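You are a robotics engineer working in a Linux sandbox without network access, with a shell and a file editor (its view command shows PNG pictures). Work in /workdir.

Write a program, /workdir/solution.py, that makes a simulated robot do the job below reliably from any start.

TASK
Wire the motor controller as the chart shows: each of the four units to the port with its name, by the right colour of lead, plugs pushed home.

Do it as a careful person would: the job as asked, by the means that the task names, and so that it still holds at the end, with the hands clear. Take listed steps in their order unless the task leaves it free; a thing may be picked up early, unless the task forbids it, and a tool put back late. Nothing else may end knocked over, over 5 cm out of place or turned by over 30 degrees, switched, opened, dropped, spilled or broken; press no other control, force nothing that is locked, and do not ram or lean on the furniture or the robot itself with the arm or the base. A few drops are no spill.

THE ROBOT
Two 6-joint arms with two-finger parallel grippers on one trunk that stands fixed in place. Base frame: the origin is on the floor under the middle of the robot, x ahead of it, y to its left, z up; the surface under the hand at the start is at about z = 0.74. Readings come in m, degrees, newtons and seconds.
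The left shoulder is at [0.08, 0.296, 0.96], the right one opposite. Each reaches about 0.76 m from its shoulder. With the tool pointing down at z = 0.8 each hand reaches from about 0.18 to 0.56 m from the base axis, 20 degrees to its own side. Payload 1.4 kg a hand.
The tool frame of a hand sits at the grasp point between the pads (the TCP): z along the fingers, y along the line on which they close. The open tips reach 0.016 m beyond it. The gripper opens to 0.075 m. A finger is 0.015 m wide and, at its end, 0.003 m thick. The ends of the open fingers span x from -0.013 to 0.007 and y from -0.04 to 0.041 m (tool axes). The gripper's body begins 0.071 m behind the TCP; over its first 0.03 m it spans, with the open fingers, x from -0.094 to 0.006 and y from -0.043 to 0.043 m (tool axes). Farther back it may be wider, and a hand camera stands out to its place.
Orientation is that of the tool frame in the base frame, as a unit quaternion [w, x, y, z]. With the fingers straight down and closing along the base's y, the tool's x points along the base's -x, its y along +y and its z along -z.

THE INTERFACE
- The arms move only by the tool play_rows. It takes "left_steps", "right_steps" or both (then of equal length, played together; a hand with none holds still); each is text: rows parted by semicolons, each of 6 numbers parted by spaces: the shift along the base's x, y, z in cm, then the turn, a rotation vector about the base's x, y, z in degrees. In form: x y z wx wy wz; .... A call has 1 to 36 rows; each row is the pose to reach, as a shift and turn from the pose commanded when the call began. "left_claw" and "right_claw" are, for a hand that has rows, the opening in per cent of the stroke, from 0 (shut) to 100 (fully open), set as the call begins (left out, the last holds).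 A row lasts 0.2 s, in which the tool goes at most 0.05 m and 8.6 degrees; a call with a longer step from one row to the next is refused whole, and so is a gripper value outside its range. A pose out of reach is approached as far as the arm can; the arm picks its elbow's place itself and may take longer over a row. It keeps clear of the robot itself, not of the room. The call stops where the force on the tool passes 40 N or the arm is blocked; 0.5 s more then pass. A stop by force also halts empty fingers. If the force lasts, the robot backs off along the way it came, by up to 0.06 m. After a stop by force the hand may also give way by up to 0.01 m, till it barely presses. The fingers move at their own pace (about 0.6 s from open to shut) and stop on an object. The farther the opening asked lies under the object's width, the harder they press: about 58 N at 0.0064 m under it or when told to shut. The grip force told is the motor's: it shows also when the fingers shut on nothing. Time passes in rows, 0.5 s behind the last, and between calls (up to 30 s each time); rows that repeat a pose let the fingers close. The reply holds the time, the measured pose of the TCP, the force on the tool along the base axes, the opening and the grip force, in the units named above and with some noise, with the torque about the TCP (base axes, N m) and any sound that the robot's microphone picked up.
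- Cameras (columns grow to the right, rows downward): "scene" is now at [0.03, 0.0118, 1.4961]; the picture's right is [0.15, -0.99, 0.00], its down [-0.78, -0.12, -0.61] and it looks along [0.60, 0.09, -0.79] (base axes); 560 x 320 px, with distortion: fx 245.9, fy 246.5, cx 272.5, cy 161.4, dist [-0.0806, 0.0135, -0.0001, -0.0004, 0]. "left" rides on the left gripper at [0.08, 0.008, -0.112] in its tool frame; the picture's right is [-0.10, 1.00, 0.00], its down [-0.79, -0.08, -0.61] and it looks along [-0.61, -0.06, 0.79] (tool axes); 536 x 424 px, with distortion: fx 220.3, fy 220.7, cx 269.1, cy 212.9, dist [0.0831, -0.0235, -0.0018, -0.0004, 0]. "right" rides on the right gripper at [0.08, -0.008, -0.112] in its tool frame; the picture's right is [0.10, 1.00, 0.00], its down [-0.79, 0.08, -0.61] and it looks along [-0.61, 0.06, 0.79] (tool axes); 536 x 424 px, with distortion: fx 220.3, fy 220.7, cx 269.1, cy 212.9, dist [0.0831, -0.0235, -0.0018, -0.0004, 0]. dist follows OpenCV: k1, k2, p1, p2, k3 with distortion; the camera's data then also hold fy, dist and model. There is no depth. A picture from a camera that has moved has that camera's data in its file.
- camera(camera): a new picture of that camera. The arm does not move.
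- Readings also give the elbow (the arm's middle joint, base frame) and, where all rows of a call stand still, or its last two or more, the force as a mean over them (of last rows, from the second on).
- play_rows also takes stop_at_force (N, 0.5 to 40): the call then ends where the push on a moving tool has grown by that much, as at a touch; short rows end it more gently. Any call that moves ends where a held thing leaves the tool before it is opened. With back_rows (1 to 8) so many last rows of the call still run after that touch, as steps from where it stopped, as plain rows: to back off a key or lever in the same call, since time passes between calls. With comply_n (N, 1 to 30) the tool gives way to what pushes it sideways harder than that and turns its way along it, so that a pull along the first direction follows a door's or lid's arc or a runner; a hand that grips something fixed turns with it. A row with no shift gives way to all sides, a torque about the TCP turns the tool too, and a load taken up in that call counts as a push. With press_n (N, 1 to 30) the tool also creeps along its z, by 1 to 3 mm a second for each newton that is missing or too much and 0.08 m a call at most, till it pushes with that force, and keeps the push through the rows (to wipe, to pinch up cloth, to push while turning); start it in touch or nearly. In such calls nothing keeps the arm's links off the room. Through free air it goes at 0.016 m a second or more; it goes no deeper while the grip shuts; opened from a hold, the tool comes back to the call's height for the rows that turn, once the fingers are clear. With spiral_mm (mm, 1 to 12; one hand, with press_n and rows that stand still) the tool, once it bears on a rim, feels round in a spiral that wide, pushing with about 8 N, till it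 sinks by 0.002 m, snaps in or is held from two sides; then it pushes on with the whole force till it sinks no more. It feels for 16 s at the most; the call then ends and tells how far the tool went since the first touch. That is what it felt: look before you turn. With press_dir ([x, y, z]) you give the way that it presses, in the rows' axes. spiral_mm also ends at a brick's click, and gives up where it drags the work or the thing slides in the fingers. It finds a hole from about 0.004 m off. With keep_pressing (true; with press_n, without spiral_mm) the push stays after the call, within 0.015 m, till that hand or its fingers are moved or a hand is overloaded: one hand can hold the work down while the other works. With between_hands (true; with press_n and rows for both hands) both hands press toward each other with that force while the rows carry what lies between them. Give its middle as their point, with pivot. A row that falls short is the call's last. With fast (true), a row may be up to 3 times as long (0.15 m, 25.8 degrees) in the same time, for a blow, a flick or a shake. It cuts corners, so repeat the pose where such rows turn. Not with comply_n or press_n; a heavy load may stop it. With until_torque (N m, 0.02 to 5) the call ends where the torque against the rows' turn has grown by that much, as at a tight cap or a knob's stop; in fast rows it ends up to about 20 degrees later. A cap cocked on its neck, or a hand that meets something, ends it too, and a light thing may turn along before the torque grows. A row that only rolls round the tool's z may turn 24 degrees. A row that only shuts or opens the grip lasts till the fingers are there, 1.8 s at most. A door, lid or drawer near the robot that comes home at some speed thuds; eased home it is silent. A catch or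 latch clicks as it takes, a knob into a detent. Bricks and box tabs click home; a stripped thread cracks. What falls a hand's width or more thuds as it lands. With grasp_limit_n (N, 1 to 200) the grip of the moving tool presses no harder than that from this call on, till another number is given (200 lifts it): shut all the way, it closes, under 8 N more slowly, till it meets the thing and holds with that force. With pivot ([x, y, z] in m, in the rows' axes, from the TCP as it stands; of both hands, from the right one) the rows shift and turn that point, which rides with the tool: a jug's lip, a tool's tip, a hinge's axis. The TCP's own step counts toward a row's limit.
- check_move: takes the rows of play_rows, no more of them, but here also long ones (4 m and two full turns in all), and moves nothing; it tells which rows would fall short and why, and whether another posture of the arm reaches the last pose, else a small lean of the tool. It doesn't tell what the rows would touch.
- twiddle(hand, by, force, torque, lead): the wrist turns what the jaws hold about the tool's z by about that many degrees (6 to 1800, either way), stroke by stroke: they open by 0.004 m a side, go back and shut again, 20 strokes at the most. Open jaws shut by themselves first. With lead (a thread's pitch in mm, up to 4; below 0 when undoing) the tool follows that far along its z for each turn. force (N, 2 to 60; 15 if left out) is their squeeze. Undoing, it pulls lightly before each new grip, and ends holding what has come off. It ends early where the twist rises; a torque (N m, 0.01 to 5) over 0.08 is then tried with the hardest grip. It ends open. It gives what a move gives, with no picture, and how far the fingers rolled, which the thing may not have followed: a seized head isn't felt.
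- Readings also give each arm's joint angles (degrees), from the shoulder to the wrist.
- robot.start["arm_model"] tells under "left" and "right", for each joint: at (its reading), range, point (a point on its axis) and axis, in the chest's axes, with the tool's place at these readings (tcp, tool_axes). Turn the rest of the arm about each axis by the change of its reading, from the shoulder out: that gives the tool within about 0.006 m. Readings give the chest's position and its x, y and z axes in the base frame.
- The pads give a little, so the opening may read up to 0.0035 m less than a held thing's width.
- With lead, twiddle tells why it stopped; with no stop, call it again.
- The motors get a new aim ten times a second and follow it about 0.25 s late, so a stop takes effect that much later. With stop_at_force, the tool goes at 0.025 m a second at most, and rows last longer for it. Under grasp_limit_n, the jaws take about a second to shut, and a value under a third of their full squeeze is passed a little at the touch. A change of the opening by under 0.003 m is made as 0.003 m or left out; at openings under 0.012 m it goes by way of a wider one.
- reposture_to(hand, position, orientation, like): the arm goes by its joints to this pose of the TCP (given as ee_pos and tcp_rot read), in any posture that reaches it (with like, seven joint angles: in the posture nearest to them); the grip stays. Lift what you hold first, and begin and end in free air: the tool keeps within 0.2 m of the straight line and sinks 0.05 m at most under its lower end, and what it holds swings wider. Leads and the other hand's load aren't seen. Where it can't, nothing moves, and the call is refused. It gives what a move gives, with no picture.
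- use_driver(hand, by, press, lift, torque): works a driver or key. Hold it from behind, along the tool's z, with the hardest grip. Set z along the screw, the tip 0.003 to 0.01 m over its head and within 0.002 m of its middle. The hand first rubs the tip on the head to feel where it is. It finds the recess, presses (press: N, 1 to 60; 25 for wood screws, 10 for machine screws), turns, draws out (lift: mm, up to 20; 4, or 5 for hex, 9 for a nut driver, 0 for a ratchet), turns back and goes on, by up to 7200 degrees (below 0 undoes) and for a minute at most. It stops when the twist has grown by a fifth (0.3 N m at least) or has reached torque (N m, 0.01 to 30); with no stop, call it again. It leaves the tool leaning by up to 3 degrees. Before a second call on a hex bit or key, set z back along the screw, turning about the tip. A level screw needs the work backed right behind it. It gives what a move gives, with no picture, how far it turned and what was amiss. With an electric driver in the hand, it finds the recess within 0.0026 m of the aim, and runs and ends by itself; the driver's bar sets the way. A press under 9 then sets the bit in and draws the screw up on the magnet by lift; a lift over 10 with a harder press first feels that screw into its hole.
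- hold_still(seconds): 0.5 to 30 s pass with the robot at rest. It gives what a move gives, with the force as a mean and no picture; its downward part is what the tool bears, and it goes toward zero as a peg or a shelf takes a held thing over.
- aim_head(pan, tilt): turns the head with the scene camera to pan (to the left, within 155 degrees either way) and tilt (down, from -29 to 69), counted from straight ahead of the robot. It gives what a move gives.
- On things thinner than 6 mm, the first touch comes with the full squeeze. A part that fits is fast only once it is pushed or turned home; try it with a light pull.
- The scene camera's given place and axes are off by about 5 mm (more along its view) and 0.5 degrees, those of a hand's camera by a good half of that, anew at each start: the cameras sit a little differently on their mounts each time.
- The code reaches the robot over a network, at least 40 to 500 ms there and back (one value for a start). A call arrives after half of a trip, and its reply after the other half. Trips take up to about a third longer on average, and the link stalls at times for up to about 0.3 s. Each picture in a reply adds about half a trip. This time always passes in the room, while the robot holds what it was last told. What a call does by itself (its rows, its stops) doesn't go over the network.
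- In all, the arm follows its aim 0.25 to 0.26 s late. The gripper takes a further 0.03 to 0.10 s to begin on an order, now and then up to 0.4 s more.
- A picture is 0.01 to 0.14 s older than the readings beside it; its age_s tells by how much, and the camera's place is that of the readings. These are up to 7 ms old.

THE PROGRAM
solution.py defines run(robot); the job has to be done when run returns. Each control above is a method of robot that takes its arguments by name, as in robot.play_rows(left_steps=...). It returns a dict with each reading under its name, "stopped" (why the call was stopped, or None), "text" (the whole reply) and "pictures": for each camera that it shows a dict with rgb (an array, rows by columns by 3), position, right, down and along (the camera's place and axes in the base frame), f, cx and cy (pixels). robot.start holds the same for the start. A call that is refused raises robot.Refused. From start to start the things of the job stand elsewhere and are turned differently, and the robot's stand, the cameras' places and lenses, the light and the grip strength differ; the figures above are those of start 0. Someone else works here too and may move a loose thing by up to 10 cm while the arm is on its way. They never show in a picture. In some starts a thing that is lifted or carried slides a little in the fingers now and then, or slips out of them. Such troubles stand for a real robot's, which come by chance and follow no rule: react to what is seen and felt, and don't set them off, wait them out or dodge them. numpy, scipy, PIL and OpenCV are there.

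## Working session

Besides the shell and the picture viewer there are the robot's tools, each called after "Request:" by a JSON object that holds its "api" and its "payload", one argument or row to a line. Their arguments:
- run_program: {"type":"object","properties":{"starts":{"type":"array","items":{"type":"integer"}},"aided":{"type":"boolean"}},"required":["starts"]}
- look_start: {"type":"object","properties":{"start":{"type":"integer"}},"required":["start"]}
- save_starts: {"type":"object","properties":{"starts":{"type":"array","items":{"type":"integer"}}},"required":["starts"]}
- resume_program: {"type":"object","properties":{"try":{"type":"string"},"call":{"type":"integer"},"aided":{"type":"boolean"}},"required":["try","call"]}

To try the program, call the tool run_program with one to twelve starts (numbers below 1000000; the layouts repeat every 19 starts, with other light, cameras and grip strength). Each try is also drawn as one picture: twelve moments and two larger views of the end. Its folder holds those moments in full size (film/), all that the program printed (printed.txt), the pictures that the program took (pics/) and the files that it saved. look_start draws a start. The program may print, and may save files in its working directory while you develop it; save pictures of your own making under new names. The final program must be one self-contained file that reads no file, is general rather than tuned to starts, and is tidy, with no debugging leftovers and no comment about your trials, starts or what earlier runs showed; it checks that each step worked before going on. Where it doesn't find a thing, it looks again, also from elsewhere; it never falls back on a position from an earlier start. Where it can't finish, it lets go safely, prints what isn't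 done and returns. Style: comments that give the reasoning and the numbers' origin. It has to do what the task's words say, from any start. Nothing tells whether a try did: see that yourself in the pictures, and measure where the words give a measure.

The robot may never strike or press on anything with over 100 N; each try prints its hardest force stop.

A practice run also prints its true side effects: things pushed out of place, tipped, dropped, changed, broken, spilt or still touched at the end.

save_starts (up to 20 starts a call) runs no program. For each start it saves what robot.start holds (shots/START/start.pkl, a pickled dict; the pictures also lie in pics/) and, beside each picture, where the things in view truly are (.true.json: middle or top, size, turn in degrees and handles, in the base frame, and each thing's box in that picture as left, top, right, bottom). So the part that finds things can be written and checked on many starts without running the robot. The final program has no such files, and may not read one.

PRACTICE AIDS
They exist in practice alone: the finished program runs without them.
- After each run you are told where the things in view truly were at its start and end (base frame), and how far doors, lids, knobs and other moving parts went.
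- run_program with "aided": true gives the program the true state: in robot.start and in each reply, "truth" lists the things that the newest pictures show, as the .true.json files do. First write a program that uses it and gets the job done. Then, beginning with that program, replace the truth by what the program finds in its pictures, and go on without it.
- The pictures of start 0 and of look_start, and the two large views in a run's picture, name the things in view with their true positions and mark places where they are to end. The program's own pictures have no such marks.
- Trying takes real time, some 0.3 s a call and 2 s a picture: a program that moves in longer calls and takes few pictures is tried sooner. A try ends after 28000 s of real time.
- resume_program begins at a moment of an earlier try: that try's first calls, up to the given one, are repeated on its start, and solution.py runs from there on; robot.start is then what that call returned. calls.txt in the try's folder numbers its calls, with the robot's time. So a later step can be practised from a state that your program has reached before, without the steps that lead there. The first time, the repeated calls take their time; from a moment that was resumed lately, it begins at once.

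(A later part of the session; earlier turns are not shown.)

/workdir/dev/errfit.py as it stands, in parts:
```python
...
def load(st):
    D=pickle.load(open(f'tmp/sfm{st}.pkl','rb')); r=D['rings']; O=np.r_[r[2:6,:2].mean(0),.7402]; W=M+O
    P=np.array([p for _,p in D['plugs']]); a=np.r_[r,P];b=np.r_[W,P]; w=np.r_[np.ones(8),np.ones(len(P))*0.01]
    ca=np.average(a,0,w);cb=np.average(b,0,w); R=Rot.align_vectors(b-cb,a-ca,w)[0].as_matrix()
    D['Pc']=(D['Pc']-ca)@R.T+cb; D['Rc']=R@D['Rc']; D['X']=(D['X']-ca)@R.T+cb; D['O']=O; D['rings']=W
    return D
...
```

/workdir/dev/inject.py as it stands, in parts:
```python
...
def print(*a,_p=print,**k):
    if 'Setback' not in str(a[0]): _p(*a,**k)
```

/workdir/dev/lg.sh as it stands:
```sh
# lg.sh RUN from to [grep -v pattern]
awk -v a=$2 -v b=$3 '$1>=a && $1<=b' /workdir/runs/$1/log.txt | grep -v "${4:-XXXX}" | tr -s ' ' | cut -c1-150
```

```bash
cd /workdir; cat src/e_job.py | head -260
```

```text
# ------------------------------------------------------------------------------------------- job
ROW = np.array([(-.05, -.33, 0), (.07, .39, .12)])      # cables may arch anywhere in here
LITTER = np.array([(-9, -9, -9), (9, 9, .02)])          # the table with what lies on it
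# Calibration poses of the left hand (x, y, z, yaw, lean, roll), mirrored for the right: from above,
# as when taking a plug and as when plugging it in, for the errors change with the posture.
TOUR = ((-.02, .20, .19, -5, 25, 0), (-.02, .08, .18, -22, 32, 0), (-.05, .18, .18, 15, 22, -5),
        (-.06, .14, .18, -55, 15, 8), (-.12, .30, .11, -85, -32, 0), (-.14, .22, .10, -70, -32, 8),
        (-.13, .22, .11, -100, -30, 12), (-.14, .12, .11, -95, -25, 22),
        (-.04, .25, .16, -6, 58, 0), (-.03, .03, .16, -30, 58, 0), (-.08, -.05, .21, -55, 42, 0))
# Where the pin feels for the hole, in mm ahead and to the left of its aim. Each try covers about
# 1.5 mm all round; they start a little ahead because the wrist yields backward under the push.
TRIES = ((.7, 0), (.7, 1.5), (.7, -1.5), (3, 0), (-2, 0))
PATIENCE = 18                                   # turns that one socket is given


class Job:
    def __init__(self, robot):
        self.link = Link(robot)
        self.arms = [Arm(self.link, "left"), Arm(self.link, "right")]
        self.base = None                        # the base frame in the bench frame
        self.wiring = {}                        # colour: its two sockets
        self.seated = set()                     # sockets whose plug is home
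        self.turns = Counter()                  # by socket: the turns spent on it
        self.failures = Counter()               # by socket: the latest turns that failed in a row
        self.laid = defaultdict(list)           # by socket: where its plug has been laid down
        self.balked = set()                     # sockets that would not take their plug
        self.plugs, self.cables = {}, {}        # by colour: what lay loose at the last look

    # ---- getting about
    def other(self, arm):
        return self.arms[arm is self.arms[0]]

    def arms_for(self, colour, socket):
        """The arms that reach a socket; the left one is best for a lead's left end."""
        leftmost = max(self.wiring[colour], key=lambda k: SOCKETS[k, 1])
        arms = self.arms if socket == leftmost else self.arms[::-1]
        return arms[:1] if socket < len(UNITS) else arms

    def arms_near(self, place):
        return self.arms if place[1] > 0 else self.arms[::-1]

    def anchors(self, colour):
        """Where the cable leaves a lead's seated plugs."""
        return SOCKETS[list(self.seated & set(self.wiring[colour]))] + .04 * Z

    def obstacles(self, colour):
        others = [other for other in HUES if other != colour]
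        return Obstacles(self.seated, [plug for other in others for plug in self.plugs[other]],
                         [self.cables[other] for other in others])

    def travel(self, arm, goal, opening=None):
        """Move by the lowest way that keeps 2 cm from everything, or else by the clearest."""
        obstacles, start, ways = Obstacles(self.seated, more=[ROW, LITTER]), arm.pose, []
        for height in (0, .12, .16, .2, .24):
            stops = [lifted(pose, height) for pose in (start, goal) if pose[2, 3] < height] + [goal]
            if arm.reaches(*stops, spare=0):
                poses = [pose for leg in zip([start] + stops, stops) for pose in arm.route(*leg)]
                squeeze = sum(max(.02 - obstacles.clearance([pose], SLIM), 0) for pose in poses)
                ways.append((squeeze + .02 * height, stops))
        for stop in min(ways, key=lambda way: way[0], default=(0, [goal]))[1]:
            arm.go(stop, opening=opening)

    def park(self, arm):
        """Beside the table's near corner, out of the head camera's sight."""
        goal = arm.base @ tool_pose((.25, .52 * arm.side, 1), 40 * arm.side, 10)
        if self.base is None:
            arm.go(goal, opening=0)
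        elif norm(gap(arm.pose, goal)[:3]) > .04:
            self.travel(arm, goal)

    def approach(self, grasp):
        self.park(self.other(grasp.arm))
        self.travel(grasp.arm, backed(grasp.pose, .06), grasp.opening)

    # ---- finding things
    def head_view(self, pan=0, tilt=56):
        for arm in self.arms:
            self.park(arm)
        self.link.call("aim_head", pan=pan, tilt=tilt)
        return self.link.view("scene")

    def orient(self):
        """Find the boxes and read the chart."""
        for pan, tilt in ((0, 56), (15, 50), (-15, 50), (0, 42), (30, 56), (-30, 56)):
            view = self.head_view(pan, tilt)
            bench, score = find_bench(view)
            view.pose = inv(bench) @ view.pose
            wiring = read_chart(view) if score > .65 else None      # wrong places score up to 0.62
            say('bench', bench[:3, 3], heading(bench[:, 0]), score) #DBG
            if wiring:
                self.base, self.wiring = inv(bench), wiring
                for arm in self.arms:
                    arm.base = self.base
                return
        raise Trouble("the boxes and the chart were not found")

    def calibrate(self, arm):
        """Look at the sockets from all round, if need be once more from farther back."""
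        for nearer in (0, .04):
            if len(arm.sightings) >= 8:
                return
            for x, y, z, yaw, lean, roll in TOUR:
                goal = tool_pose((x - nearer, y * arm.side, z), yaw * arm.side, lean, roll * arm.side)
                if arm.reaches(goal):
                    self.travel(arm, goal)
                    arm.look()
            say('cal', arm.name, len(arm.sightings), (ERROR_MEAN + ERROR_SPREAD * arm.errors).round(1).tolist()) #DBG
            self.park(arm)
        if len(arm.sightings) < 8:
            raise Trouble(f"the {arm.name} camera does not find the sockets")

    def survey(self):
        """See from above which plugs are still in, and where the loose plugs and cables lie."""
        view = self.head_view()
        view.pose = self.base @ view.pose
        # A plug that is pulled out pops; it is then the one that shows least on its socket.
        shown = sorted((plug_evidence(view, colour, socket), socket)
                       for colour in HUES for socket in self.seated & set(self.wiring[colour]))
        lost = len(self.seated) - self.link.latched
        self.seated = {socket for _, socket in shown[max(lost, 0):]}
        for colour in HUES:
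            loose = len(set(self.wiring[colour]) - self.seated)
            self.plugs[colour] = find_plugs(view, colour, self.seated)[:loose]
            self.cables[colour] = find_cable(view, colour, self.seated)
        say('survey', *['%s(%.0f,%.0f,%.0f)' % (c[0], *mm(p[:2, 3]), heading(p[:, 2])) for c in HUES for p in self.plugs[c]], 'ev', *['%d:%.2f' % (k, e) for e, k in shown[:2]]) #DBG

    def look_closer(self, grasp, colour, plug):
        """The plug as the hand camera sees it; its surroundings are brought up to date too."""
        view, place = grasp.arm.look(), grasp.pose[:3, 3]
        for other in HUES:
            seen = [p for p in find_plugs(view, other, self.seated) if norm(p[:3, 3] - place) < .14]
            if other == colour:
                self.plugs[other] = seen
            else:
                old, new = self.cables[other], find_cable(view, other, self.seated)
                self.plugs[other] = seen + [before for before in self.plugs[other] if
                                            all(norm(gap(before, now)[:3]) > .02 for now in seen)]
                self.cables[other] = np.r_[old[norm(old - place, axis=1) > .05],
                                           new[norm(new - place, axis=1) <= .05]]
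        if not self.plugs[colour]:
            raise Trouble(f"the {colour} plug is no longer there")
        nearest = min(self.plugs[colour], key=lambda seen: norm(gap(seen, plug)[:3]))
        plug, _ = fit_plug([view], colour, nearest, (.3, 4, 4, 15, .3))
        say('  see', pz(plug), np.round(_, 2)); spy_fit([view], plug) #DBG
        return plug

    def trace_leads(self):
        """Look over the whole row with both hand cameras, and find the leads in space."""
        views = []
        say('SWEEP', '-', *sorted(self.seated)) #DBG
        for arm in self.arms:
            self.park(self.other(arm))
            for goal in sweeping_poses(arm):
                self.travel(arm, goal, 0)
                views.append(arm.look())
        say('SWEPT') #DBG
        return carve_leads(views, self.seated)

    # ---- taking a plug
    def choose_grasp(self, colour, socket, plug):
        """The first grasp with room enough, if any. After two failed turns the plug is moved before
        it is tried again."""
        arms, obstacles = self.arms_for(colour, socket), self.obstacles(colour)
        grasps = moving_grasps([arms[0], self.other(arms[0])], plug)
        if self.failures[socket] % 4 < 2:
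            grasps = chain(ready_grasps(arms, plug), grasps)
        return next((grasp for grasp in grasps
                     if not snagged(grasp, obstacles) and usable(grasp, obstacles, .003)), None)

    def reach_for(self, colour, socket, plug):
        """Bring a hand near a plug, which may be moved meanwhile. Returns the grasp, or None if
        there is no room for one, and the plug."""
        aimed = None
        for looks_left in (2, 1, 0):
            grasp = self.choose_grasp(colour, socket, plug)
            if not grasp:
                break
            self.approach(grasp)
            if not looks_left or aimed and alike(aimed, grasp):
                break
            aimed, plug = grasp, self.look_closer(grasp, colour, plug)
        if grasp: say('  grasp', grasp.arm.name, grasp.purpose, pz(grasp.pose)) #DBG
        return grasp, plug

    def true_lie(self, arm, colour, plug):
        """A plug's cable may prop up its rear end. From above that does not show, but from the side
        it makes the plug seem turned."""
        start, views, obstacles = arm.pose, [arm.look()], Obstacles(self.seated, more=[ROW])
        sides = [moved(start, way * plug[:3, 1] + .015 * Z) for way in (.12, -.12, .08, -.08)]
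        sides = [pose for pose in sides if arm.reaches(pose) and obstacles.clearance([pose], SLIM) > .01]
        if not sides:
            return plug
        arm.go(min(sides, key=lambda pose: pose[0, 3]))         # away from the arching cables
        views.append(arm.look())
        arm.go(start)
        pitch = fit_pitch(views, colour, plug)
        say('  lie', round(pitch, 1), DBG.pop('sh'), truth(colour, inv(self.base) @ plug)) #DBG
        return propped(plug, pitch) if 4 < abs(pitch) < 45 else plug    # it is good to a degree

    def take(self, grasp, colour, plug):
        """Close the fingers on a plug. They may push it along by its stiff cable, so they look
        from 2 cm and again when they stand astride it, and follow."""
        arm, relative = grasp.arm, inv(plug) @ grasp.pose
        if grasp.purpose == "plug":
            plug = self.true_lie(arm, colour, plug)
        for distance in (.02, 0):
            for _ in range(3):
                arm.settle(backed(plug @ relative, distance), .0015 if distance else .01, .006)
                view = arm.look()
                guesses = [plug @ frame(slide * Z) for slide in (0, .009, -.009)]
                before, (plug, (share,)) = plug, best_fit(view, colour, guesses, (.1, 4, 4, 10, .1))
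                say('  near', distance, mm((inv(before) @ plug)[:3, 3]), gap(before, plug)[5].round(1), round(share, 2), truth(colour, inv(self.base) @ plug)); spy_fit([view], plug) #DBG
                if share > .4 and norm(gap(before, plug)[:3]) < .004:
                    break
            else:
                raise Trouble(f"the {colour} plug has moved")
        say('  down', mm(gap(plug @ relative, arm.pose)[:3])) #DBG
        # The 14 mm body reads up to 3.5 mm short; a cable caught beside it adds up to 4 mm.
        width = arm.grip(0)
        if not .0095 < width < (.0155 if grasp.purpose == "plug" else .021):
            raise Trouble(f"the fingers closed to {width * 1000:.0f} mm, not on the {colour} plug")
        # The pads have centred the plug between them and squared it.
        held = inv(arm.pose) @ plug
        arm.held = frame(held[:3, 3] * (1, 0, 1), heading(held[[2, 0], 2]) * Y)
        if held[1, 1] < 0:
            arm.held = arm.held @ frame(turn=180 * Z)
        say('  held', width, pz(arm.held)) #DBG

    # ---- getting a plug to a better place
    def choose_pull(self, colour, leads, grasps, goal_for):
        """The first pinch that has room, and the hand's way from there to its goal."""
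        obstacles = Obstacles(self.seated, more=[TABLE],
                              cables=[leads[other] for other in HUES if other != colour])
        for grasp, length in grasps:
            # The tips may brush what the cable lies on.
            raised = grasp._replace(pose=moved(grasp.pose, .007 * Z))
            if usable(raised, obstacles, .003) and not snagged(grasp, obstacles):
                way = pulling_way(grasp, goal_for(*grasp.pose[:2, 3]), self.anchors(colour), length)
                poses = [pose for leg in zip(way, way[1:]) for pose in grasp.arm.route(*leg, .015)]
                if grasp.arm.reaches(*way) and obstacles.clearance(poses, grasp.opening) > .004:
                    say('  pinch', grasp.arm.name, pz(grasp.pose), mm(length), mm(way[-1][:3, 3])) #DBG
                    return grasp, way
        raise Trouble(f"no room to take the {colour} lead")

    def pull(self, colour, leads, grasps, goal_for):
        grasp, way = self.choose_pull(colour, leads, grasps, goal_for)
        arm = grasp.arm
        self.approach(grasp)
        arm.look()                              # calibrates the arm for this posture
        arm.settle(backed(grasp.pose, .02), .0015)
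        arm.go(grasp.pose, .006)
        width = arm.grip(0)
        say('  drag', width) #DBG
        if not .001 < width < .008:
            raise Trouble(f"the fingers closed to {width * 1000:.0f} mm, not on the {colour} cable")
        for stop in way:
            arm.go(stop, .015)
            say('   way', arm.read('grip_width'), arm.read('ft_force')) #DBG
        arm.grip(SLIM)
        arm.back_off(.15)                       # far, as the cable may spring up between the fingers
```

```bash
cd /workdir; cat src/e_job.py | tail -n +261; ls runs/044_start71 runs/044_start71/pics | head -20
```

```text
    def pull_out(self, colour, socket):
        """Draw a plug that is hidden or hemmed in onto the open table by its cable. Each time the
        pinch is at another distance from the end, so that a miss is not repeated."""
        leads, middle = self.trace_leads(), SOCKETS[list(self.wiring[colour]), 1].mean()
        points = leads[colour]
        if not len(points):
            raise Trouble(f"the {colour} lead is not in sight")

        def goal_for(x, y):                     # in the open already, it is drawn along the row
            return -.2, y + ((middle - y) / 3 if x > -.15 else np.copysign(.07, middle - y))

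        # With both ends loose, start at the far one; the outermost points may be strays.
        order = np.argsort(self.arms_for(colour, socket)[0].side * points[:, 1])
        beads, along = follow_lead(points, [*self.anchors(colour), points[order[len(order) // 20]]][0])
        lengths = np.arange(along.max() - .045 - .02 * (self.failures[socket] % 3), .1, -.015)
        arms = self.arms_near(beads[along.argmax()])
        self.pull(colour, leads, cable_grasps(arms, beads, along, lengths), goal_for)

    def uncover(self, socket):
        """Lay a plugged-in cable that runs over a socket down before the boxes."""
        leads, place = self.trace_leads(), SOCKETS[socket] + .012 * Z
        for colour, points in leads.items():
            if len(self.anchors(colour)) and np.sum(norm(points - place, axis=1) < .02) > 5:
                beads, along = follow_lead(points, self.anchors(colour)[0])
                lengths = (along[norm(beads - place, axis=1).argmin()]
                           + sorted(np.arange(-.09, .1, .015), key=abs))
                grasps = cable_grasps(self.arms_near(place), beads, along, lengths)
                return self.pull(colour, leads, grasps, lambda x, y: (-.12, y))

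    def clear_spot(self, arm, colour, socket):
        """The hand's pose that lays a held plug on the nearest new spot where it can be taken."""
        obstacles, plug = self.obstacles(colour), arm.pose @ arm.held
        taker, anchors = self.arms_for(colour, socket)[0], self.anchors(colour)
        cables = cKDTree(np.r_[obstacles.cables, [(9, 9, 9)]])

        def cost(spot):
            nearest = cables.query(apply(spot, np.outer((.01, -.01, -.03), Z)))[0].min()
            tried = sum(norm(gap(spot, earlier)[:3]) < .05 for earlier in self.laid[socket])
            slack = np.sum(CABLE_LENGTH - norm(anchors - spot[:3, 3], axis=1))      # it makes loops
            return norm(gap(spot, plug)[:3]) + 10 * max(.03 - nearest, 0) + tried + slack / 2

        spots = sorted((lying_plug(place, taker.side * yaw) for yaw in (95, 115, 75)
                        for place in product(np.arange(-.25, -.1, .015), np.arange(-.4, .41, .025),
                                             [PLUG_RADIUS + .001])
                        if np.all(norm(anchors - place, axis=1) < CABLE_LENGTH - .05)), key=cost)
        # The cable may turn the plug once it is free, so leeway for that is asked for first. If no
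        # spot will do, the plug at least goes toward the arm that is to take it.
        onward = sorted(spots, key=lambda spot: norm(spot[:2, 3] - (-.18, .2 * taker.side)))
        for spot, (room, turns) in chain(product(spots, [(.015, (-12, 12))]),
                                         product(spots, [(.006, (0,))]), product(onward, [(0, ())])):
            goal = spot @ inv(arm.held)
            goal = moved(goal, max(.001 - apply(goal, hand_points(SLIM))[:, 2].min(), 0) * Z)
            retakes = (next(ready_grasps([taker], spot @ frame(turn=turn * X))) for turn in turns)
            if (usable(Grasp(arm, goal, SLIM, "move"), obstacles, .008)
                    and all(usable(grasp, obstacles, room) for grasp in retakes)):
                say('  lay', pz(spot), room) #DBG
                self.laid[socket].append(spot)
                return goal
        raise Trouble(f"no clear spot for the {colour} plug")

    def lay_down(self, arm, colour, socket):
        goal = self.clear_spot(arm, colour, socket)
        arm.back_off(.03)
        self.travel(arm, lifted(goal, .06))
        arm.go(lifted(goal, goal[2, 3] + .012), .02)
        arm.go(goal, .005)
        arm.grip(SLIM)
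        arm.held = None
        arm.back_off(.06)

    # ---- plugging in
    def locate(self, arm, colour, views, guess, doubt):
        """Fit a held plug, leaving out what the fingers hide from the other hand's camera."""
        hand = arm.pose

        def hidden(view, places):
            rays = unit(view.pose[:3, 3] - places)[:, None] * np.arange(0, .06, .001)[:, None]
            own = norm(gap(hand @ arm.mount, view.pose)[:3]) < .03
            return in_fingers(hand, places[:, None] + rays, .014, .014).any(1) & ~own

        plug, shares = fit_plug(views, colour, guess, doubt, hidden)
        g = gap(np.eye(4), inv(guess) @ plug); spy_fit(views, plug) #DBG
        say('    fit', mm(g[:3]), g[3:5].round(1), np.round(shares, 2), truth(colour, inv(self.base) @ plug)) #DBG
        return plug, shares

    def aim(self, arm, colour, socket):
        """Bring the plug upright over its socket and measure it there with both cameras, as it may
        have slid in the fingers. Returns the hand's yaw."""
        helper, obstacles = self.other(arm), Obstacles(self.seated)
        yaw = max(arm.bearing(SOCKETS[socket]) + np.array([0, -8, 8, -16, 16]), key=lambda yaw: min(
            .006, obstacles.clearance([upright(arm.held, socket, yaw, (0, 0, -2))], .022)))
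        arm.back_off(.05)
        self.travel(arm, lifted(upright(arm.held, socket, yaw, (-100, 0, 0)), .125))
        over = upright(arm.held, socket, yaw, (0, 0, 33))       # any lower, the ring is seen too flat
        arm.go(over, .02)
        self.travel(helper, watching_pose(helper, SOCKETS[socket] + .03 * Z, over), 0)
        say('  yaw', round(yaw), round(arm.bearing(SOCKETS[socket])), 'post', pz(helper.pose)); checkpoint(self, colour, socket, arm.name, yaw) #DBG
        views = [arm.look(), helper.look()]
        say('  ring', [(v.rings[socket] - v.project(SOCKETS[socket])[0]).round(1).tolist() if socket in v.rings else None for v in views]) #DBG
        # The hand's own camera tells all but the distance; the other adds that if it sees well.
        taken = arm.pose @ arm.held
        plug, (share,) = self.locate(arm, colour, views[:1], taken, (.1, 2, 3, 1, .1))
        better, shares = self.locate(arm, colour, views, plug, (2, 1, 3, .5, .1))
        pivoted, fits = self.locate(arm, colour, views, better, (3, 1, 3, .5, 15))
        if fits[1] > max(shares[1] + .2, .75):  # little of it shows, so a pivot needs clear proof
            better, shares = pivoted, fits
        if min(shares) > .6 and views[1].rings and -.007 < (inv(plug) @ better)[0, 3] < .004:
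            plug, share = better, shares[0]
        slide = gap(taken, plug)                # held by an end or a corner, it would tip over
        if share < .45 or norm(slide[:3]) > .007 or norm(slide[3:]) > 15:
            raise Trouble(f"the {colour} plug is not where the fingers took it")
        arm.held = inv(arm.pose) @ plug
        return yaw

    def depth_seen(self, insertion, colour, expected, watcher):
        """How deep a hand's camera sees the pin (mm), or None if it sees too little."""
        arm = insertion.arm
        guess = insertion.hand(*-insertion.aim / 2, expected) @ arm.held
        doubt = (.1, 2, 4, .1, .1) if watcher is arm else (2, .1, 4, .1, .1)
        plug, (share,) = self.locate(arm, colour, [watcher.look()], guess, doubt)
        depth = insertion.depth(plug)
        say('  depth', round(depth, 1), round(share, 2)) #DBG
        return depth if share > .4 and abs(depth - expected) < 5 else None

    def find_hole(self, insertion, colour):
        """Feel for the hole till the pin stands at the catch, 4 to 5 mm deep. On the chamfer it
        gets no deeper than 2 mm."""
        arm, socket = insertion.arm, insertion.socket
        for aim in TRIES:
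            checkpoint(self, colour, socket, arm.name, insertion.yaw, *aim) #DBG
            insertion.feel(aim)
            seen = self.depth_seen(insertion, colour, 3.2, self.other(arm))
            say('  tap', *aim, insertion.above, insertion.off(), 'sunk', seen and round(seen, 1)) #DBG
            # At 8 N the joints bend 2.5 mm past their readings.
            felt = insertion.depth(arm.pose @ arm.held) - 2.5
            if felt > 5 or (felt + (seen or felt)) / 2 > 3.5 or insertion.snapped:
                return
            insertion.lift()
        raise Trouble(f"the {colour} plug does not find the hole of the {SOCKET_NAMES[socket]}")

    def check_seat(self, insertion, colour):
        """With a cable under its shoulder a plug may snap and yet stand 4 mm high. One camera can
        be that far off, so the plug comes out again only if both say so."""
        if all((self.depth_seen(insertion, colour, 8, arm) or 10) < 8.2 for arm in self.arms):
            insertion.unplug()
            raise Trouble(f"the {colour} plug stands high in the {SOCKET_NAMES[insertion.socket]}")

    def plug_in(self, arm, colour, socket):
        insertion = Insertion(arm, socket, self.aim(arm, colour, socket))
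        try:
            insertion.shed_cables(Obstacles(self.seated))
            self.find_hole(insertion, colour)
            insertion.drive_home()
            self.check_seat(insertion, colour)
        except Trouble:
            if not insertion.snapped:
                self.balked.add(socket)
                arm.go(insertion.hand(0, 0, -20), .005)
                raise
        self.seated.add(socket)
        arm.held = None
        arm.grip(.022)
        arm.go(insertion.hand(-30, 0, 2), .01)
        arm.go(lifted(insertion.hand(-90, 0, 0), .11), .02)
        self.park(self.other(arm))

    # ---- the whole job
    def next_socket(self):
        """Short leads first, as the long ones stretch across them, and of a lead's two ends the
        one that drags the other least. A socket that takes many turns waits for the others."""
        def order(step):
            colour, socket = step
            side = self.arms_for(colour, socket)[0].side
            far_end = min(self.plugs[colour], key=lambda plug: side * plug[1, 3], default=np.eye(4))
            return (self.turns[socket] // 6, np.ptp(SOCKETS[list(self.wiring[colour]), 1]),
                    norm(far_end[:3, 3] - SOCKETS[socket]))

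        return min(((colour, socket) for colour in HUES for socket in self.wiring[colour]
                    if socket not in self.seated and self.turns[socket] < PATIENCE),
                   key=order, default=(None, None))

    def take_turn(self, colour, socket):
        """Plug one socket, or at least get its plug to a better place: by the cable if the plug is
        not seen, if there is no room to take it, or after three failed turns."""
        if socket in self.balked:
            self.balked.remove(socket)
            return self.uncover(socket)
        side, grasp = self.arms_for(colour, socket)[0].side, None
        if self.plugs[colour] and self.failures[socket] % 4 < 3:
            plug = max(self.plugs[colour], key=lambda plug: side * plug[1, 3])
            grasp, plug = self.reach_for(colour, socket, plug)
        if not grasp:
            return self.pull_out(colour, socket)
        self.take(grasp, colour, plug)
        # Full pads read 13 mm; less means that only their tips hold it, so a better lie is tried.
        firm = grasp.arm.read("grip_width") > .0125 or len(self.laid[socket]) > 2
        step = self.plug_in if grasp.purpose == "plug" and firm else self.lay_down
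        return step(grasp.arm, colour, socket)

    def let_go(self, arm, colour, socket):
        """After trouble: lay down what is still held, or else open the hand and draw it back."""
        with suppress(Trouble):
            if arm.held is not None and arm.grip(0) > .002:
                self.park(self.other(arm))
                self.lay_down(arm, colour, socket)
        with suppress(Trouble):
            if arm.held is not None or arm.pose[2, 3] < .22:
                arm.held = None
                arm.grip(SLIM)
                arm.back_off(.04)

    def work(self):
        """Turn by turn; a turn that fails before it has a socket counts under None."""
        while self.turns[None] < PATIENCE:
            if sum(self.turns.values()) >= DBG.get('turns', 99): return #DBG
            colour = socket = None
            try:
                if self.base is None:
                    self.orient()
                for arm in self.arms:
                    self.calibrate(arm)
                checkpoint(self) #DBG
                self.survey()
                colour, socket = self.next_socket()
                if socket is None:
                    break
                say('==', colour, SOCKET_NAMES[socket]) #DBG
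                self.take_turn(colour, socket)
                self.failures[socket] = 0
            except Trouble as trouble:
                say('TROUBLE', trouble) #DBG
                print(f"Setback: {trouble}.")
                self.failures[socket] += 1
                for arm in self.arms:
                    self.let_go(arm, colour, socket)
            self.turns[socket] += 1
        empty = [name for socket, name in enumerate(SOCKET_NAMES) if socket not in self.seated]
        say('END', empty) #DBG
        print("Not plugged in: " + ", ".join(empty) if empty else "All eight plugs are home.")


def run(robot):
    Job(robot).work()
runs/044_start71:
calls.txt
ck.pkl
film
film.png
fits.pkl
log.pkl
log.txt
pics
printed.txt
solution.py
views.pkl

runs/044_start71/pics:
000_left.json
000_left.png
000_right.json
000_right.png
000_scene.json
000_scene.png
```

```bash
cd /workdir/dev; python tr.py '044_start71'; grep -n "==\|heard\|PUSH\|depth" ../runs/044_start71/log.txt | head -80
```

```text
71 gp:t17 gu:t17 yp:t yu:t13 bu:t17 bp:t13 rp:t13 ru:t17 917s
14:60 == green WHEEL port
30:95   depth 4.7 0.88
33:99   PUSH 17 [ -7.9   1.6 -22.9] [-2.  0. 20.]
36:101   depth 8.9 0.74
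38:108 == green WHEEL unit
55:138   depth 4.4 1.0
58:142   PUSH 17 [ -9.6   3.9 -23.5] [ 1. -1. 20.]
61:144   depth 9.2 1.0
63:151 == yellow LAMP port
79:187   depth 4.3 0.96
83:199 == yellow LAMP unit
98:228   depth 6.1 0.87
101:231   PUSH 13 [ -8.9   0.4 -21.2] [-4. -3. 20.]
104:233   depth 9.6 0.79
106:240 == blue KEYS unit
125:270   depth 5.6 0.46
128:274   PUSH 17 [ -9.6   0.2 -21.9] [-2. -0. 20.]
131:276   depth 9.3 0.71
133:283 == blue KEYS port
153:317   depth 5.3 1.0
156:320   PUSH 13 [ -9.6   3.3 -21.4] [ 3.  3. 17.]
159:322   depth 9.6 0.92
161:329 == red PEDAL port
182:363   depth 7.1 0.84
185:366   PUSH 13 [ -9.8   0.5 -23.3] [-1. -0. 19.]
188:368   depth 8.9 0.33
190:375 == red PEDAL unit
210:403   depth 6.7 0.88
213:407   PUSH 17 [-11.    2.9 -24.1] [ 2. -1. 21.]
216:409   depth 10.7 0.94
```

```bash
cd /workdir; cat src/d_plan.py; cat dev/zoom.py dev/show.py
```

```text
# -------------------------------------------------------------------------------------- planning
# A finger is a wedge (tool frame): its face toward the camera runs along z, its back slopes away
# at 49 degrees, and it thickens from 3 mm at the tip to 30 mm at the root.
TIP = np.array([-.003, 0, .016])
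SLIM = .026                                     # an opening that leaves 6 mm beside a plug
Grasp = namedtuple("Grasp", "arm pose opening purpose")     # to "plug" in, "move" or "pull" out


@lru_cache
def hand_points(opening):
    """Points on the fingers, the gripper's body, the wrist and the camera (tool frame)."""
    points = [TIP + share * (root - TIP) + (tip_x * (1 - share), y, 0)
              for share in np.linspace(0, 1, 14) ** 1.4
              for tip_x, root in ((0, (-.079, 0, -.049)), (.003, (-.04, 0, -.06)),
                                  (.006, (.005, 0, -.069)))
              for y in np.outer((-1, 1), opening / 2 + np.array([0, .003 + .027 * share])).ravel()]
    bodies = (grid(np.linspace(-.094, .006, 5), np.linspace(-.046, .046, 5), (-.071, -.101)),
              grid((-.084, -.044, -.004), (-.04, 0, .04), (-.14, -.17, -.2)),
              grid((.04, .07, .105), (-.03, 0, .03), (-.098, -.14)))
    return np.vstack([points] + [body.reshape(-1, 3) for body in bodies])


def in_fingers(hand, points, narrow, wide):
    """Which points the fingers cover, 1 mm to spare, on their way between two openings."""
    x, y, z = np.moveaxis(apply(inv(hand), points), -1, 0)
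    back = TIP[2] + .001 - z
    return ((back > 0) & (back < .09) & (x < .005) & (x > TIP[0] - 1.17 * back)
            & (np.abs(y) >= narrow / 2) & (np.abs(y) < wide / 2 + .003 + .33 * back))


class Obstacles:
    """The boxes with all that stands on them, some loose plugs and some points of cable."""

    def __init__(self, seated, plugs=(), cables=(), more=()):
        boxes = (*BOXES, *FITTINGS, *TABS, BACKDROP, *SEATED[list(seated)], *np.array(more))
        self.frames = inv([frame(box.mean(0)) for box in boxes] + list(plugs))
        self.halves = np.array([(box[1] - box[0]) / 2 for box in boxes]
                               + [(PLUG_RADIUS, PLUG_RADIUS, PIN_TIP)] * len(plugs))
        self.cables = np.vstack([np.zeros((0, 3)), *cables])

    def distance(self, points):
        local = points @ self.frames[:, :3, :3].swapaxes(1, 2) + self.frames[:, None, :3, 3]
        beyond = np.abs(local) - self.halves[:, None]
        return (norm(np.maximum(beyond, 0), axis=2) + np.minimum(beyond.max(2), 0)).min()

    def clearance(self, poses, opening):
        return self.distance(np.vstack([apply(pose, hand_points(opening)) for pose in poses]))


def backed(pose, distance):
    return pose @ frame(-distance * Z)


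def lifted(pose, height):
    return moved(pose, max(height - pose[2, 3], 0) * Z)


def grasp_pose(place, floor, yaw, lean, roll, opening):
    """The hand astride a place, with its lower fingertip down at the height floor."""
    pose = tool_pose(place, yaw, lean, roll) @ frame(-TIP)
    across = np.cross(pose[:3, 1], frame(turn=yaw * Z)[:3, 0])
    lowest = apply(pose, hand_points(opening))[:, 2].min()
    return moved(pose, across * (floor - lowest) / across[2])


def usable(grasp, obstacles, room):
    """Whether the hand can come and go along its fingers, with so much room."""
    way = [backed(grasp.pose, distance) for distance in (0, .012, .025, .04, .06)]
    return grasp.arm.reaches(way[0], way[-1]) and obstacles.clearance(way, grasp.opening) > room


def snagged(grasp, obstacles):
    """Whether another lead, and not just a stray point or two, lies where the fingers close."""
    return in_fingers(grasp.pose, obstacles.cables, 0, grasp.opening).sum() > 2


def alike(first, second):
    """Whether one look serves both grasps."""
    change = gap(first.pose, second.pose)
    return first.arm is second.arm and norm(change[:3]) < .02 and norm(change[3:]) < 25


def ready_grasps(arms, plug):
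    """Grasps from which a plug on the table can be stood up, the best first.

    The fingers come from the cable's side and make about 58 degrees with the plug. At 49 their
    backs would lie on the table; past 62 the camera would touch it at the low sockets. The pads
    square the plug as they close, so they may start a little askew or rolled.
    """
    options = sorted(product((0, -10, 10), (0, -8, 8, -15, 15), (0, 3)),
                     key=lambda option: np.abs(option) @ (1, 1, 2))
    for arm, (askew, roll, steeper) in product(arms, options):
        opening = SLIM + .003 * bool(askew)
        pose = grasp_pose(plug[:3, 3], 0, heading(-plug[:3, 2]) + askew, 58 + steeper - 90, roll,
                          opening)
        yield Grasp(arm, pose, opening, "plug")


def moving_grasps(arms, plug):
    """Grasps from above, only to lay a plug down elsewhere, the best first."""
    floor = plug[2, 3] - PLUG_RADIUS + .002             # higher up the pads ride off the round edges
    options = sorted(product((0, -12, 12), (0, -15, 15, -30, 30), (0, -.007, .007)),
                     key=lambda option: np.abs(option) @ (2, 1, 3000))
    for (roll, lean, along), arm, flip in product(options, arms, (180, 0)):
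        pose = grasp_pose(apply(plug, along * Z), floor - .0015 * bool(roll),
                          heading(plug[:3, 2]) + flip, lean, roll, .022)
        yield Grasp(arm, pose, .022, "move")


def cable_grasps(arms, beads, along, lengths):
    """Pinches on a lead at some lengths along it, each with its length, the earlier ones preferred.

    The tips pass the cable by 8 mm; where it lies on something they can only bear on that, which
    is less sure.
    """
    pieces = []
    for rank, length in enumerate(lengths):
        k = np.abs(along - length).argmin()
        piece = beads[norm(beads - beads[k], axis=1) < .016]
        _, spread, axes = np.linalg.svd(piece - piece.mean(0))
        if len(piece) > 4 and spread[0] > 3 * spread[1]:                # one plain strand
            floor = max(box[1, 2] for box in (TABLE, *TABS, *BOXES, *FITTINGS)
                        if inside(box, beads[k], (.004, .004, 1)) and box[1, 2] < beads[k, 2])
            depth = min(.008, beads[k, 2] - floor + .0015)
            pieces.append((rank + 2 * (depth < .008), k, axes[0], depth))
    options = sorted(product(pieces, (0, -12, 12, -25, 25, -40, 40), (0, -15, 15, -30, 30, 45),
                             (0, -20, 20)),
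                     key=lambda option: 15 * option[0][0] + np.abs(option[1:]) @ (1.5, .5, 2))
    for ((_, k, course, depth), roll, lean, askew), arm, flip in product(options, arms, (0, 180)):
        pose = tool_pose(beads[k], heading(course) + flip + askew, lean, roll) @ frame(-TIP)
        if abs(pose[:3, 0] @ course) > .7:                              # it runs across the pads
            past = unit(pose[:3, 2] - (pose[:3, 2] @ course) * course)
            yield Grasp(arm, moved(pose, depth * past), .016, "pull"), along[k]


def pulling_way(grasp, goal, anchors, length):
    """The hand's stops that take a pinched cable clear of the boxes and down to a goal (x, y).

    length is the cable between the pinch and the first of the lead's seated plugs. A fifth is left
    slack to either side, as it may have to pass round other plugs.
    """
    start = apply(grasp.pose, TIP)
    height = max(start[2] + .025, .14 if start[0] > TABS[0, 1, 0] else 0)
    stops = np.array([(*start[:2], height), (*goal, height), (*goal, .025)])
    for anchor, cable in zip(anchors, (length, CABLE_LENGTH - length)):
        tether = max(.8 * cable, norm(start - anchor))
        stops = anchor + unit(stops - anchor) * norm(stops - anchor, axis=1)[:, None].clip(0, tether)
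    return [moved(grasp.pose, stop - start) for stop in stops]


def upright(held, socket, yaw, offset, tilt=(0, 0)):
    """The hand's pose that stands a held plug on its pin, at an offset (mm: ahead, left, up) from
    a socket, and with a tilt about the first two of these axes. The hand leans no farther than
    its camera allows; the socket makes up the rest."""
    hand = tool_pose((0, 0, 0), 0, min(angle(held[:3, 2], Z), 62))
    hand = frame(turn=np.degrees(np.cross((hand @ held)[:3, 2], -Z)) * X) @ hand
    hand = moved(hand, -apply(hand @ held, PIN_TIP * Z))
    return frame(SOCKETS[socket], yaw * Z) @ frame(np.array(offset) / 1000, (*tilt, 0)) @ hand


def watching_pose(arm, place, worker):
    """Where the free hand's camera sees a place from as far to the worker's side as it can."""
    busy = cKDTree(apply(worker, hand_points(SLIM)))
    options = sorted(product((85, 75, 65, 55, 45), (.18, .21, .24, .27, .3, .34, .38)),
                     key=lambda option: option[1] / np.sin(np.radians(option[0])) ** 2)
    for aside, distance in options:
        around = frame(turn=(heading(worker[:3, 2]) - arm.side * aside) * Z)
        eye = place + apply(around, (-distance, 0, .15))
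        for lean, swivel in product((35, 45), (0, 15, 30)):
            hand = tool_pose(eye, arm.bearing(eye) - arm.side * swivel, lean)
            hand = hand @ frame(-arm.mount[:3, 3])
            x, y, z = apply(inv(hand @ arm.mount), place)
            points = apply(hand, hand_points(0))
            if (abs(x) < .7 * z and -.8 * z < y < -.22 * z      # the fingers hide the lower half
                    and arm.reaches(hand) and busy.query(points)[0].min() > .045
                    and points[:, 0].max() < BACKDROP[0, 0]):
                return hand
    raise Trouble(f"the {arm.name} camera cannot watch the socket")


def sweeping_poses(arm):
    """Poses for looking over an arm's half of the row: from the front, and twice from above with
    the camera turned to the side, the second time as far out as the arm reaches."""
    for x, ys, z, swivel, lean, roll in ((-.16, (.35, .2, .05), .16, 0, 15, 0),
                                         (-.09, (.03, .17, .31), .2, -95, -20, 25),
                                         (.07, (.31, .21, .11, .01), .2, -95, -20, 25)):
        for y in ys:
            places = grid(x - np.arange(0, .1, .02), y * arm.side, z).reshape(-1, 3)
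            poses = (tool_pose(place, arm.bearing(place) + swivel * arm.side, lean, roll * arm.side)
                     for place in places)
            yield from islice(filter(arm.reaches, poses), 1)


# zoom.py RUN socket half calls... : crops around a socket
from vis import *
run=glob.glob('/workdir/runs/'+sys.argv[1])[0]; k=int(sys.argv[2]); half=float(sys.argv[3]); V=views(run); ims=[]
for c in sys.argv[4:]:
    v=V[min(V,key=lambda x:abs(x-int(c)))](); u=v.project(SOCKETS[k])[0]; S=380; kk=S/2/(half/norm(v.pose[:3,3]-SOCKETS[k])*220)
    M=np.array([[kk,0,S/2-kk*u[0]],[0,kk,S*.55-kk*u[1]]])
    im=cv2.warpAffine(v.rgb*1.3,M,(S,S),flags=cv2.INTER_CUBIC).clip(0,255).astype(np.uint8)[...,::-1].copy(); cv2.putText(im,'%s %d'%(v.name,v.call),(2,12),0,.45,(0,255,255)); ims.append(im)
sheet(ims,min(4,len(ims)),'/workdir/tmp/b.png')
# show.py RUN scale calls...
from vis import *
run=glob.glob('/workdir/runs/'+sys.argv[1])[0]; k=float(sys.argv[2]); ims=[]
for c in sys.argv[3:]:
    c=min(picmap(run),key=lambda x:abs(x-int(c)+.1)); im=cv2.imread(picfile(run,c))
    if im.shape[1]==560: im=cv2.resize(im[50:262,130:398],(536,424),interpolation=cv2.INTER_CUBIC)
    im=cv2.resize(im,None,fx=k,fy=k,interpolation=cv2.INTER_AREA); cv2.putText(im,str(c),(2,12),0,.45,(0,255,255)); ims.append(im)
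sheet(ims,min(len(ims),int(3.1/k)),'/workdir/tmp/b.png')
```

```bash
cd /workdir/dev; sh lg.sh 044_start71 151 199; sed -n '180,200p' ../runs/044_start71/calls.txt | cut -c1-220; cat ../runs/044_start71/printed.txt
```

```text
151 survey r(-255,225,89) r(-238,-307,-85) y(-123,-354,-82) y(-142,176,88) b(-178,-188,-83) b(-229,342,93) ev 2:0.42 6:0.45
151 == yellow LAMP port
153 see [-125.3 -351.7 7.1] az -89 el -0.0 [0.92]
154 grasp right plug [-125.4 -345.8 15.2] az -89 el -58.0
157 look r [] [0. 0. 0.] [0. 0. 0.]
158 lie -0.6 [1.0, 0.95] TRUE [-5. -1. -0.] tilt 90
162 near 0.02 [-0. 0.4 -0.5] 0.7 0.79 TRUE [-5. -1. -0.] tilt 90
164 look r [] [0. 0. 0.] [0. 0. 0.]
164 near 0 [-0. -0.5 1.4] -0.1 0.67 TRUE [-4. 0. -0.] tilt 90
164 down [-0.2 2.3 0. ]
165 held 0.0134 [ 1.9 0. 10.7] az 0 el 32.4
170 yaw 31 39 post [-12.4 144.3 187.2] az -21 el -56.1
172 ring [[-0.1, -0.1], [-0.1, -0.1]]
172 fit [-0. -1.2 0. ] [0. 0.] [0.79] TRUE [-9. 4. 0.] tilt 1
172 fit [ 0.2 -0.1 0.1] [ 0. -0.] [0.79 0.41] TRUE [-9. 4. 0.] tilt 1
172 fit [ 0.4 -0.1 0.4] [-0.1 -3.3] [0.76 0.76] TRUE [-10. 3. 1.] tilt 1
187 fit [-0.2 -0. 1.1] [ 0. -0.] [0.96] TRUE [-12. 2. 0.] tilt 3
187 depth 4.3 0.96
187 tap 0.7 0 [ 0.5 -0.1 1.3] [-4. 2.4 -7.9] sunk 4.3
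192 ! play_rows stopped in row 3 (right hand): the arm was blocked; the commanded pose is now the measured one snap
199 survey r(-255,225,89) r(-238,-307,-85) y(-120,190,64) b(-178,-188,-82) b(-229,343,92) ev 2:0.42 6:0.44
199 == yellow LAMP unit
180 281.1 s play_rows
181 282.3 s play_rows
182 283.3 s play_rows
183 284.7 s play_rows
184 289.1 s play_rows
185 292.0 s play_rows
186 293.0 s play_rows
187 293.1 s camera
188 294.5 s play_rows
189 295.7 s play_rows
190 296.9 s play_rows
191 298.1 s play_rows
192 299.4 s play_rows
193 301.7 s play_rows
194 303.1 s play_rows
195 304.7 s play_rows
196 308.1 s play_rows
197 312.6 s play_rows
198 313.7 s aim_head
199 313.8 s camera
200 319.7 s play_rows
All eight plugs are home.
```

```bash
cd /workdir/dev; cat vis.py | head -60; python - <<'E'
import pickle,numpy as np
L=pickle.load(open('/workdir/runs/044_start71/log.pkl','rb'))
print(type(L),len(L))
e=L[190]
print(type(e), e if not isinstance(e,dict) else e.keys())
E
grep -l "blocked" ../runs/*/log.txt; grep -h "blocked" ../runs/0[34]*/log.txt | cut -c1-160
```

```text
import sys,pickle,json,glob; sys.path[:0]=['/workdir/tmp']
from lib import *
def pic(f):
    p=json.load(open(f[:-3]+'json')); p['rgb']=cv2.imread(f)[...,::-1]; return p
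def crop(v,plug,edges=(),half=28,S=280,img=None):
    c=v.project(plug[:3,3])[0]; k=S/2/half; M=np.array([[k,0,S/2-k*c[0]],[0,k,S/2-k*c[1]]])
    im=cv2.warpAffine(v.rgb if img is None else np.dstack([img]*3),M,(S,S),flags=cv2.INTER_CUBIC).clip(0,255).astype(np.uint8)[...,::-1].copy()
    for u in v.project(np.r_[apply(plug,outline_points(v,plug)[0]),[apply(plug,PIN_TIP*Z)]]): cv2.circle(im,tuple(np.int32(M@np.r_[u,1])),1,(255,255,255),-1)
    for u in edges: cv2.circle(im,tuple(np.int32(M@np.r_[u,1])),1,(255,0,255),-1)
    for u in v.project(SOCKETS).clip(-999,999): cv2.drawMarker(im,tuple(np.int32(M@np.r_[u,1])),(255,255,0),0,8)
    return im
def sheet(ims,n=6,f='/workdir/tmp/a.png'):
    ims=list(ims); ims+=[ims[0]*0]*(-len(ims)%n); cv2.imwrite(f,np.vstack([np.hstack(ims[i:i+n]) for i in range(0,len(ims),n)]))
def views(run):
    out={}
    for call,name,pose,rings,errors,base,mount in pickle.load(open(run+'/views.pkl','rb')):
        out[call]=lambda call=call,name=name,pose=pose,rings=rings,errors=errors,base=base,mount=mount:_v(run,call,name,pose,rings,errors,base,mount)
    return out
def _v(run,call,name,pose,rings,errors,base,mount):
    v=View(pic(picfile(run,call))); v.pose=pose; v.rings=rings; v.name=name; v.call=call
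    a=Arm.__new__(Arm); a.name=name; a.side=1 if name=='left' else -1; a.errors=errors; a.base=base; a.mount=mount; v.arm=a
    return v

import functools
@functools.lru_cache
def picmap(run):
    L=pickle.load(open(run+'/log.pkl','rb')); calls=[i for i,(n,k,r) in enumerate(L) if n=='camera']
    F=sorted(glob.glob(run+'/pics/*.png'),key=lambda f:int(f.split('/')[-1].split('_')[0])); F=[f for f in F if '/000_' not in f]
    return dict(zip(calls,F[-len(calls):]))
def picfile(run,call): return picmap(run)[call]
def job_at(run,call):
    """The job as it was at the last checkpoint <= call, with the readings of that call."""
    import base64,zlib
    C=pickle.load(open(run+'/ck.pkl','rb')); L=pickle.load(open(run+'/log.pkl','rb')); R={}
    for x in L[:call+1]: R.update(x[2])
    class Rb: start=R; Refused=KeyError
    return restore(Rb,base64.b64encode(zlib.compress(C[max(k for k in C if k<=call)])))
def unraw(r):
    v=View({**r['meta'],'rgb':cv2.imdecode(np.frombuffer(r['png'],np.uint8),1)[...,::-1]}); v.truth=r['truth']; v.call=r['call']
    if 'v' in r: _,v.name,v.pose,v.rings,v.errors,v.base,v.mount=r['v']; v.hand=v.pose@inv(v.mount)
    else: v.pose=r['base']@v.pose; v.base=r['base']
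    return v
def sweeps(g='*'):
    for f in sorted(glob.glob('/workdir/data/%s.pkl'%g)): yield from pickle.load(open(f,'rb'))[0]
def heads(g='*'):
    for f in sorted(glob.glob('/workdir/data/%s.pkl'%g)): yield from pickle.load(open(f,'rb'))[1]
BGR=dict(red=(0,0,255),yellow=(0,190,230),green=(0,170,0),blue=(255,80,0))
class Plot:
    """top view over front view, k px per m"""
    def __init__(s,name,k=800):
        s.k=k; s.im=np.full((int(.58*k),int(.94*k),3),255,np.uint8); cv2.putText(s.im,name,(2,12),0,.45,(0,0,0)); s.im[-1]=0; s.im[:,-1]=0
        for b in (*BOXES,*FITTINGS):
            for a,c in zip(s.uv(b[0]),s.uv(b[1])): cv2.rectangle(s.im,a,c,(170,170,170))
    def uv(s,p): return (int((.47-p[1])*s.k),int((.15-p[0])*s.k)),(int((.47-p[1])*s.k),int((.57-p[2])*s.k))
    def dots(s,P,c,r=1):
        for p in P:
            for u in s.uv(p): cv2.circle(s.im,u,r,BGR.get(c,c),-1 if r<3 else 1)
def aims(g='*'):
    for f in sorted(glob.glob('/workdir/data/aim/%s.pkl'%g)): yield from pickle.load(open(f,'rb'))
<class 'list'> 417
<class 'tuple'> ('play_rows', {'right_steps': '-0.498 -0.428 -0.589 -1.107 1.253 0.084; -1.005 -0.866 -1.161 -2.216 2.509 0.166; -1.005 -0.866 -1.161 -2.216 2.509 0.166', 'right_claw': 0.0}, {'stopped': None, 'time': 296.9, 'left_ee_pos': [0.5252, 0.2065, 0.9223], 'left_tcp_rot': [0.26, 0.193, 0.945, -0.052], 'left_ft_force': [-5.7, 0.3, -1.1], 'left_moment': [0.02, 0.06, 0.0], 'left_grip_width': 0.0, 'left_grasp_force': 40.2, 'left_joint angles': [10.1, 27.6, 0.0, 85.8, 36.5, 83.5, -11.3], 'left_elbow': [0.2, 0.2749, 1.1938], 'right_ee_pos': [0.5094, 0.0896, 0.8319], 'right_tcp_rot': [0.504, -0.214, 0.825, 0.14], 'right_ft_force': [4.5, 2.6, 15.6], 'right_moment': [0.29, -0.3, 0.05], 'right_grip_width': 0.0133, 'right_grasp_force': 58.6, 'right_joint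 angles': [43.8, 46.2, 0.0, 97.7, -26.3, 102.3, 7.3], 'right_elbow': [0.2121, -0.1539, 1.1432], "right joints allow a turn about the tool's z of": [110.0, -120.0], 'chest position': [0.0001, 0.0, 0.96], 'chest axes': [[1.0, 0.0, 0.0001], [0.0, 1.0, -0.0001], [-0.0001, 0.0001, 1.0]], 'head pan, tilt': [0.0, 55.9], 'truth': [{'name': 'yellow lead', 'centre': [0.475, 0.1, 0.799], 'corners': [[0.488, 0.051, 0.802], [0.583, 0.086, 0.851], [0.408, 0.23, 0.747], [0.381, 0.144, 0.75]], 'top_z': 0.881}, {'name': 'yellow plug', 'centre': [0.417, 0.25, 0.747], 'size': [0.014, 0.014, 0.05], 'yaw': 157.0, 'tilt': 90, 'foot_top_z': [0.739, 0.756]}, {'name': 'yellow plug', 'centre': [0.532, 0.085, 0.818], 'size': [0.014, 0.014, 0.05], 'yaw': -151.0, 'tilt': 4, 'foot_top_z': [0.793, 0.843]}, {'name': 'red lead', 'centre': [0.288, 0.023, 0.743], 'corners': [[0.293, -0.219, 0.747], [0.293, -0.219, 0.747], [0.285, 0.265, 0.747], [0.285, 0.265, 0.747]], 'top_z': 0.747}, {'name': 'red plug', 'centre': [0.285, 0.287, 0.747], 'size': [0.014, 0.014, 0.05], 'yaw': 172.0, 'tilt': 90, 'foot_top_z': [0.74, 0.755]}, {'name': 'red plug', 'centre': [0.293, -0.242, 0.747], 'size': [0.014, 0.014, 0.05], 'yaw': 9.0, 'tilt': 90, 'foot_top_z': [0.74, 0.755]}, {'name': 'blue lead', 'centre': [0.333, 0.14, 0.743], 'corners': [[0.353, -0.101, 0.747], [0.353, -0.101, 0.747], [0.315, 0.381, 0.747], [0.315, 0.381, 0.747]], 'top_z': 0.747}, {'name': 'blue plug', 'centre': [0.313, 0.404, 0.747], 'size': [0.014, 0.014, 0.05], 'yaw': 13.0, 'tilt': 90, 'foot_top_z': [0.74, 0.755]}, {'name': 'blue plug', 'centre': [0.355, -0.124, 0.747], 'size': [0.014, 0.014, 0.05], 'yaw': 176.0, 'tilt': 90, 'foot_top_z': [0.74, 0.755]}, {'name': 'green lead', 'centre': [0.61, -0.03, 0.856], 'corners': [[0.656, -0.08, 0.838], [0.666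, 0.03, 0.849], [0.533, 0.034, 0.843], [0.527, -0.131, 0.823]], 'top_z': 0.895}, {'name': 'green plug', 'centre': [0.533, 0.034, 0.815], 'size': [0.014, 0.014, 0.05], 'yaw': -22.0, 'tilt': 1, 'foot_top_z': [0.79, 0.84]}, {'name': 'green plug', 'centre': [0.527, -0.13, 0.795], 'size': [0.014, 0.014, 0.05], 'yaw': -78.0, 'tilt': 0, 'foot_top_z': [0.771, 0.82]}, {'name': 'wiring chart', 'centre': [0.767, 0.128, 0.873], 'size': [0.42, 0.193, 0.265], 'yaw': -97.0, 'tilt': 0, 'foot_top_z': [0.74, 1.005]}], 'pictures': {}})
../runs/007_start0/log.txt
../runs/010_start2/log.txt
../runs/017_start3/log.txt
../runs/029_start22/log.txt
../runs/032_start41/log.txt
../runs/033_start19/log.txt
../runs/034_start22/log.txt
../runs/034_start43/log.txt
../runs/034_start45/log.txt
../runs/034_start46/log.txt
../runs/044_start71/log.txt
336    ! play_rows stopped in row 3 (left hand): the arm was blocked; the commanded pose is now the measured one None
337 TROUBLE stopped in row 3 (left hand): the arm was blocked; the commanded pose is now the measured one
262    ! play_rows stopped in row 3 (right hand): the arm was blocked; the commanded pose is now the measured one None
263 TROUBLE stopped in row 3 (right hand): the arm was blocked; the commanded pose is now the measured one
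92    ! play_rows stopped in row 3 (left hand): the arm was blocked; the commanded pose is now the measured one snap
870    ! play_rows stopped in row 3 (left hand): the arm was blocked; the commanded pose is now the measured one None
871 TROUBLE stopped in row 3 (left hand): the arm was blocked; the commanded pose is now the measured one
1089    ! play_rows stopped in row 3 (right hand): the arm was blocked; the commanded pose is now the measured one None
1090 TROUBLE stopped in row 3 (right hand): the arm was blocked; the commanded pose is now the measured one
735    ! play_rows stopped in row 1 (left hand): the arm was blocked; the commanded pose is now the measured one None
736 TROUBLE stopped in row 1 (left hand): the arm was blocked; the commanded pose is now the measured one
192    ! play_rows stopped in row 3 (right hand): the arm was blocked; the commanded pose is now the measured one snap
```

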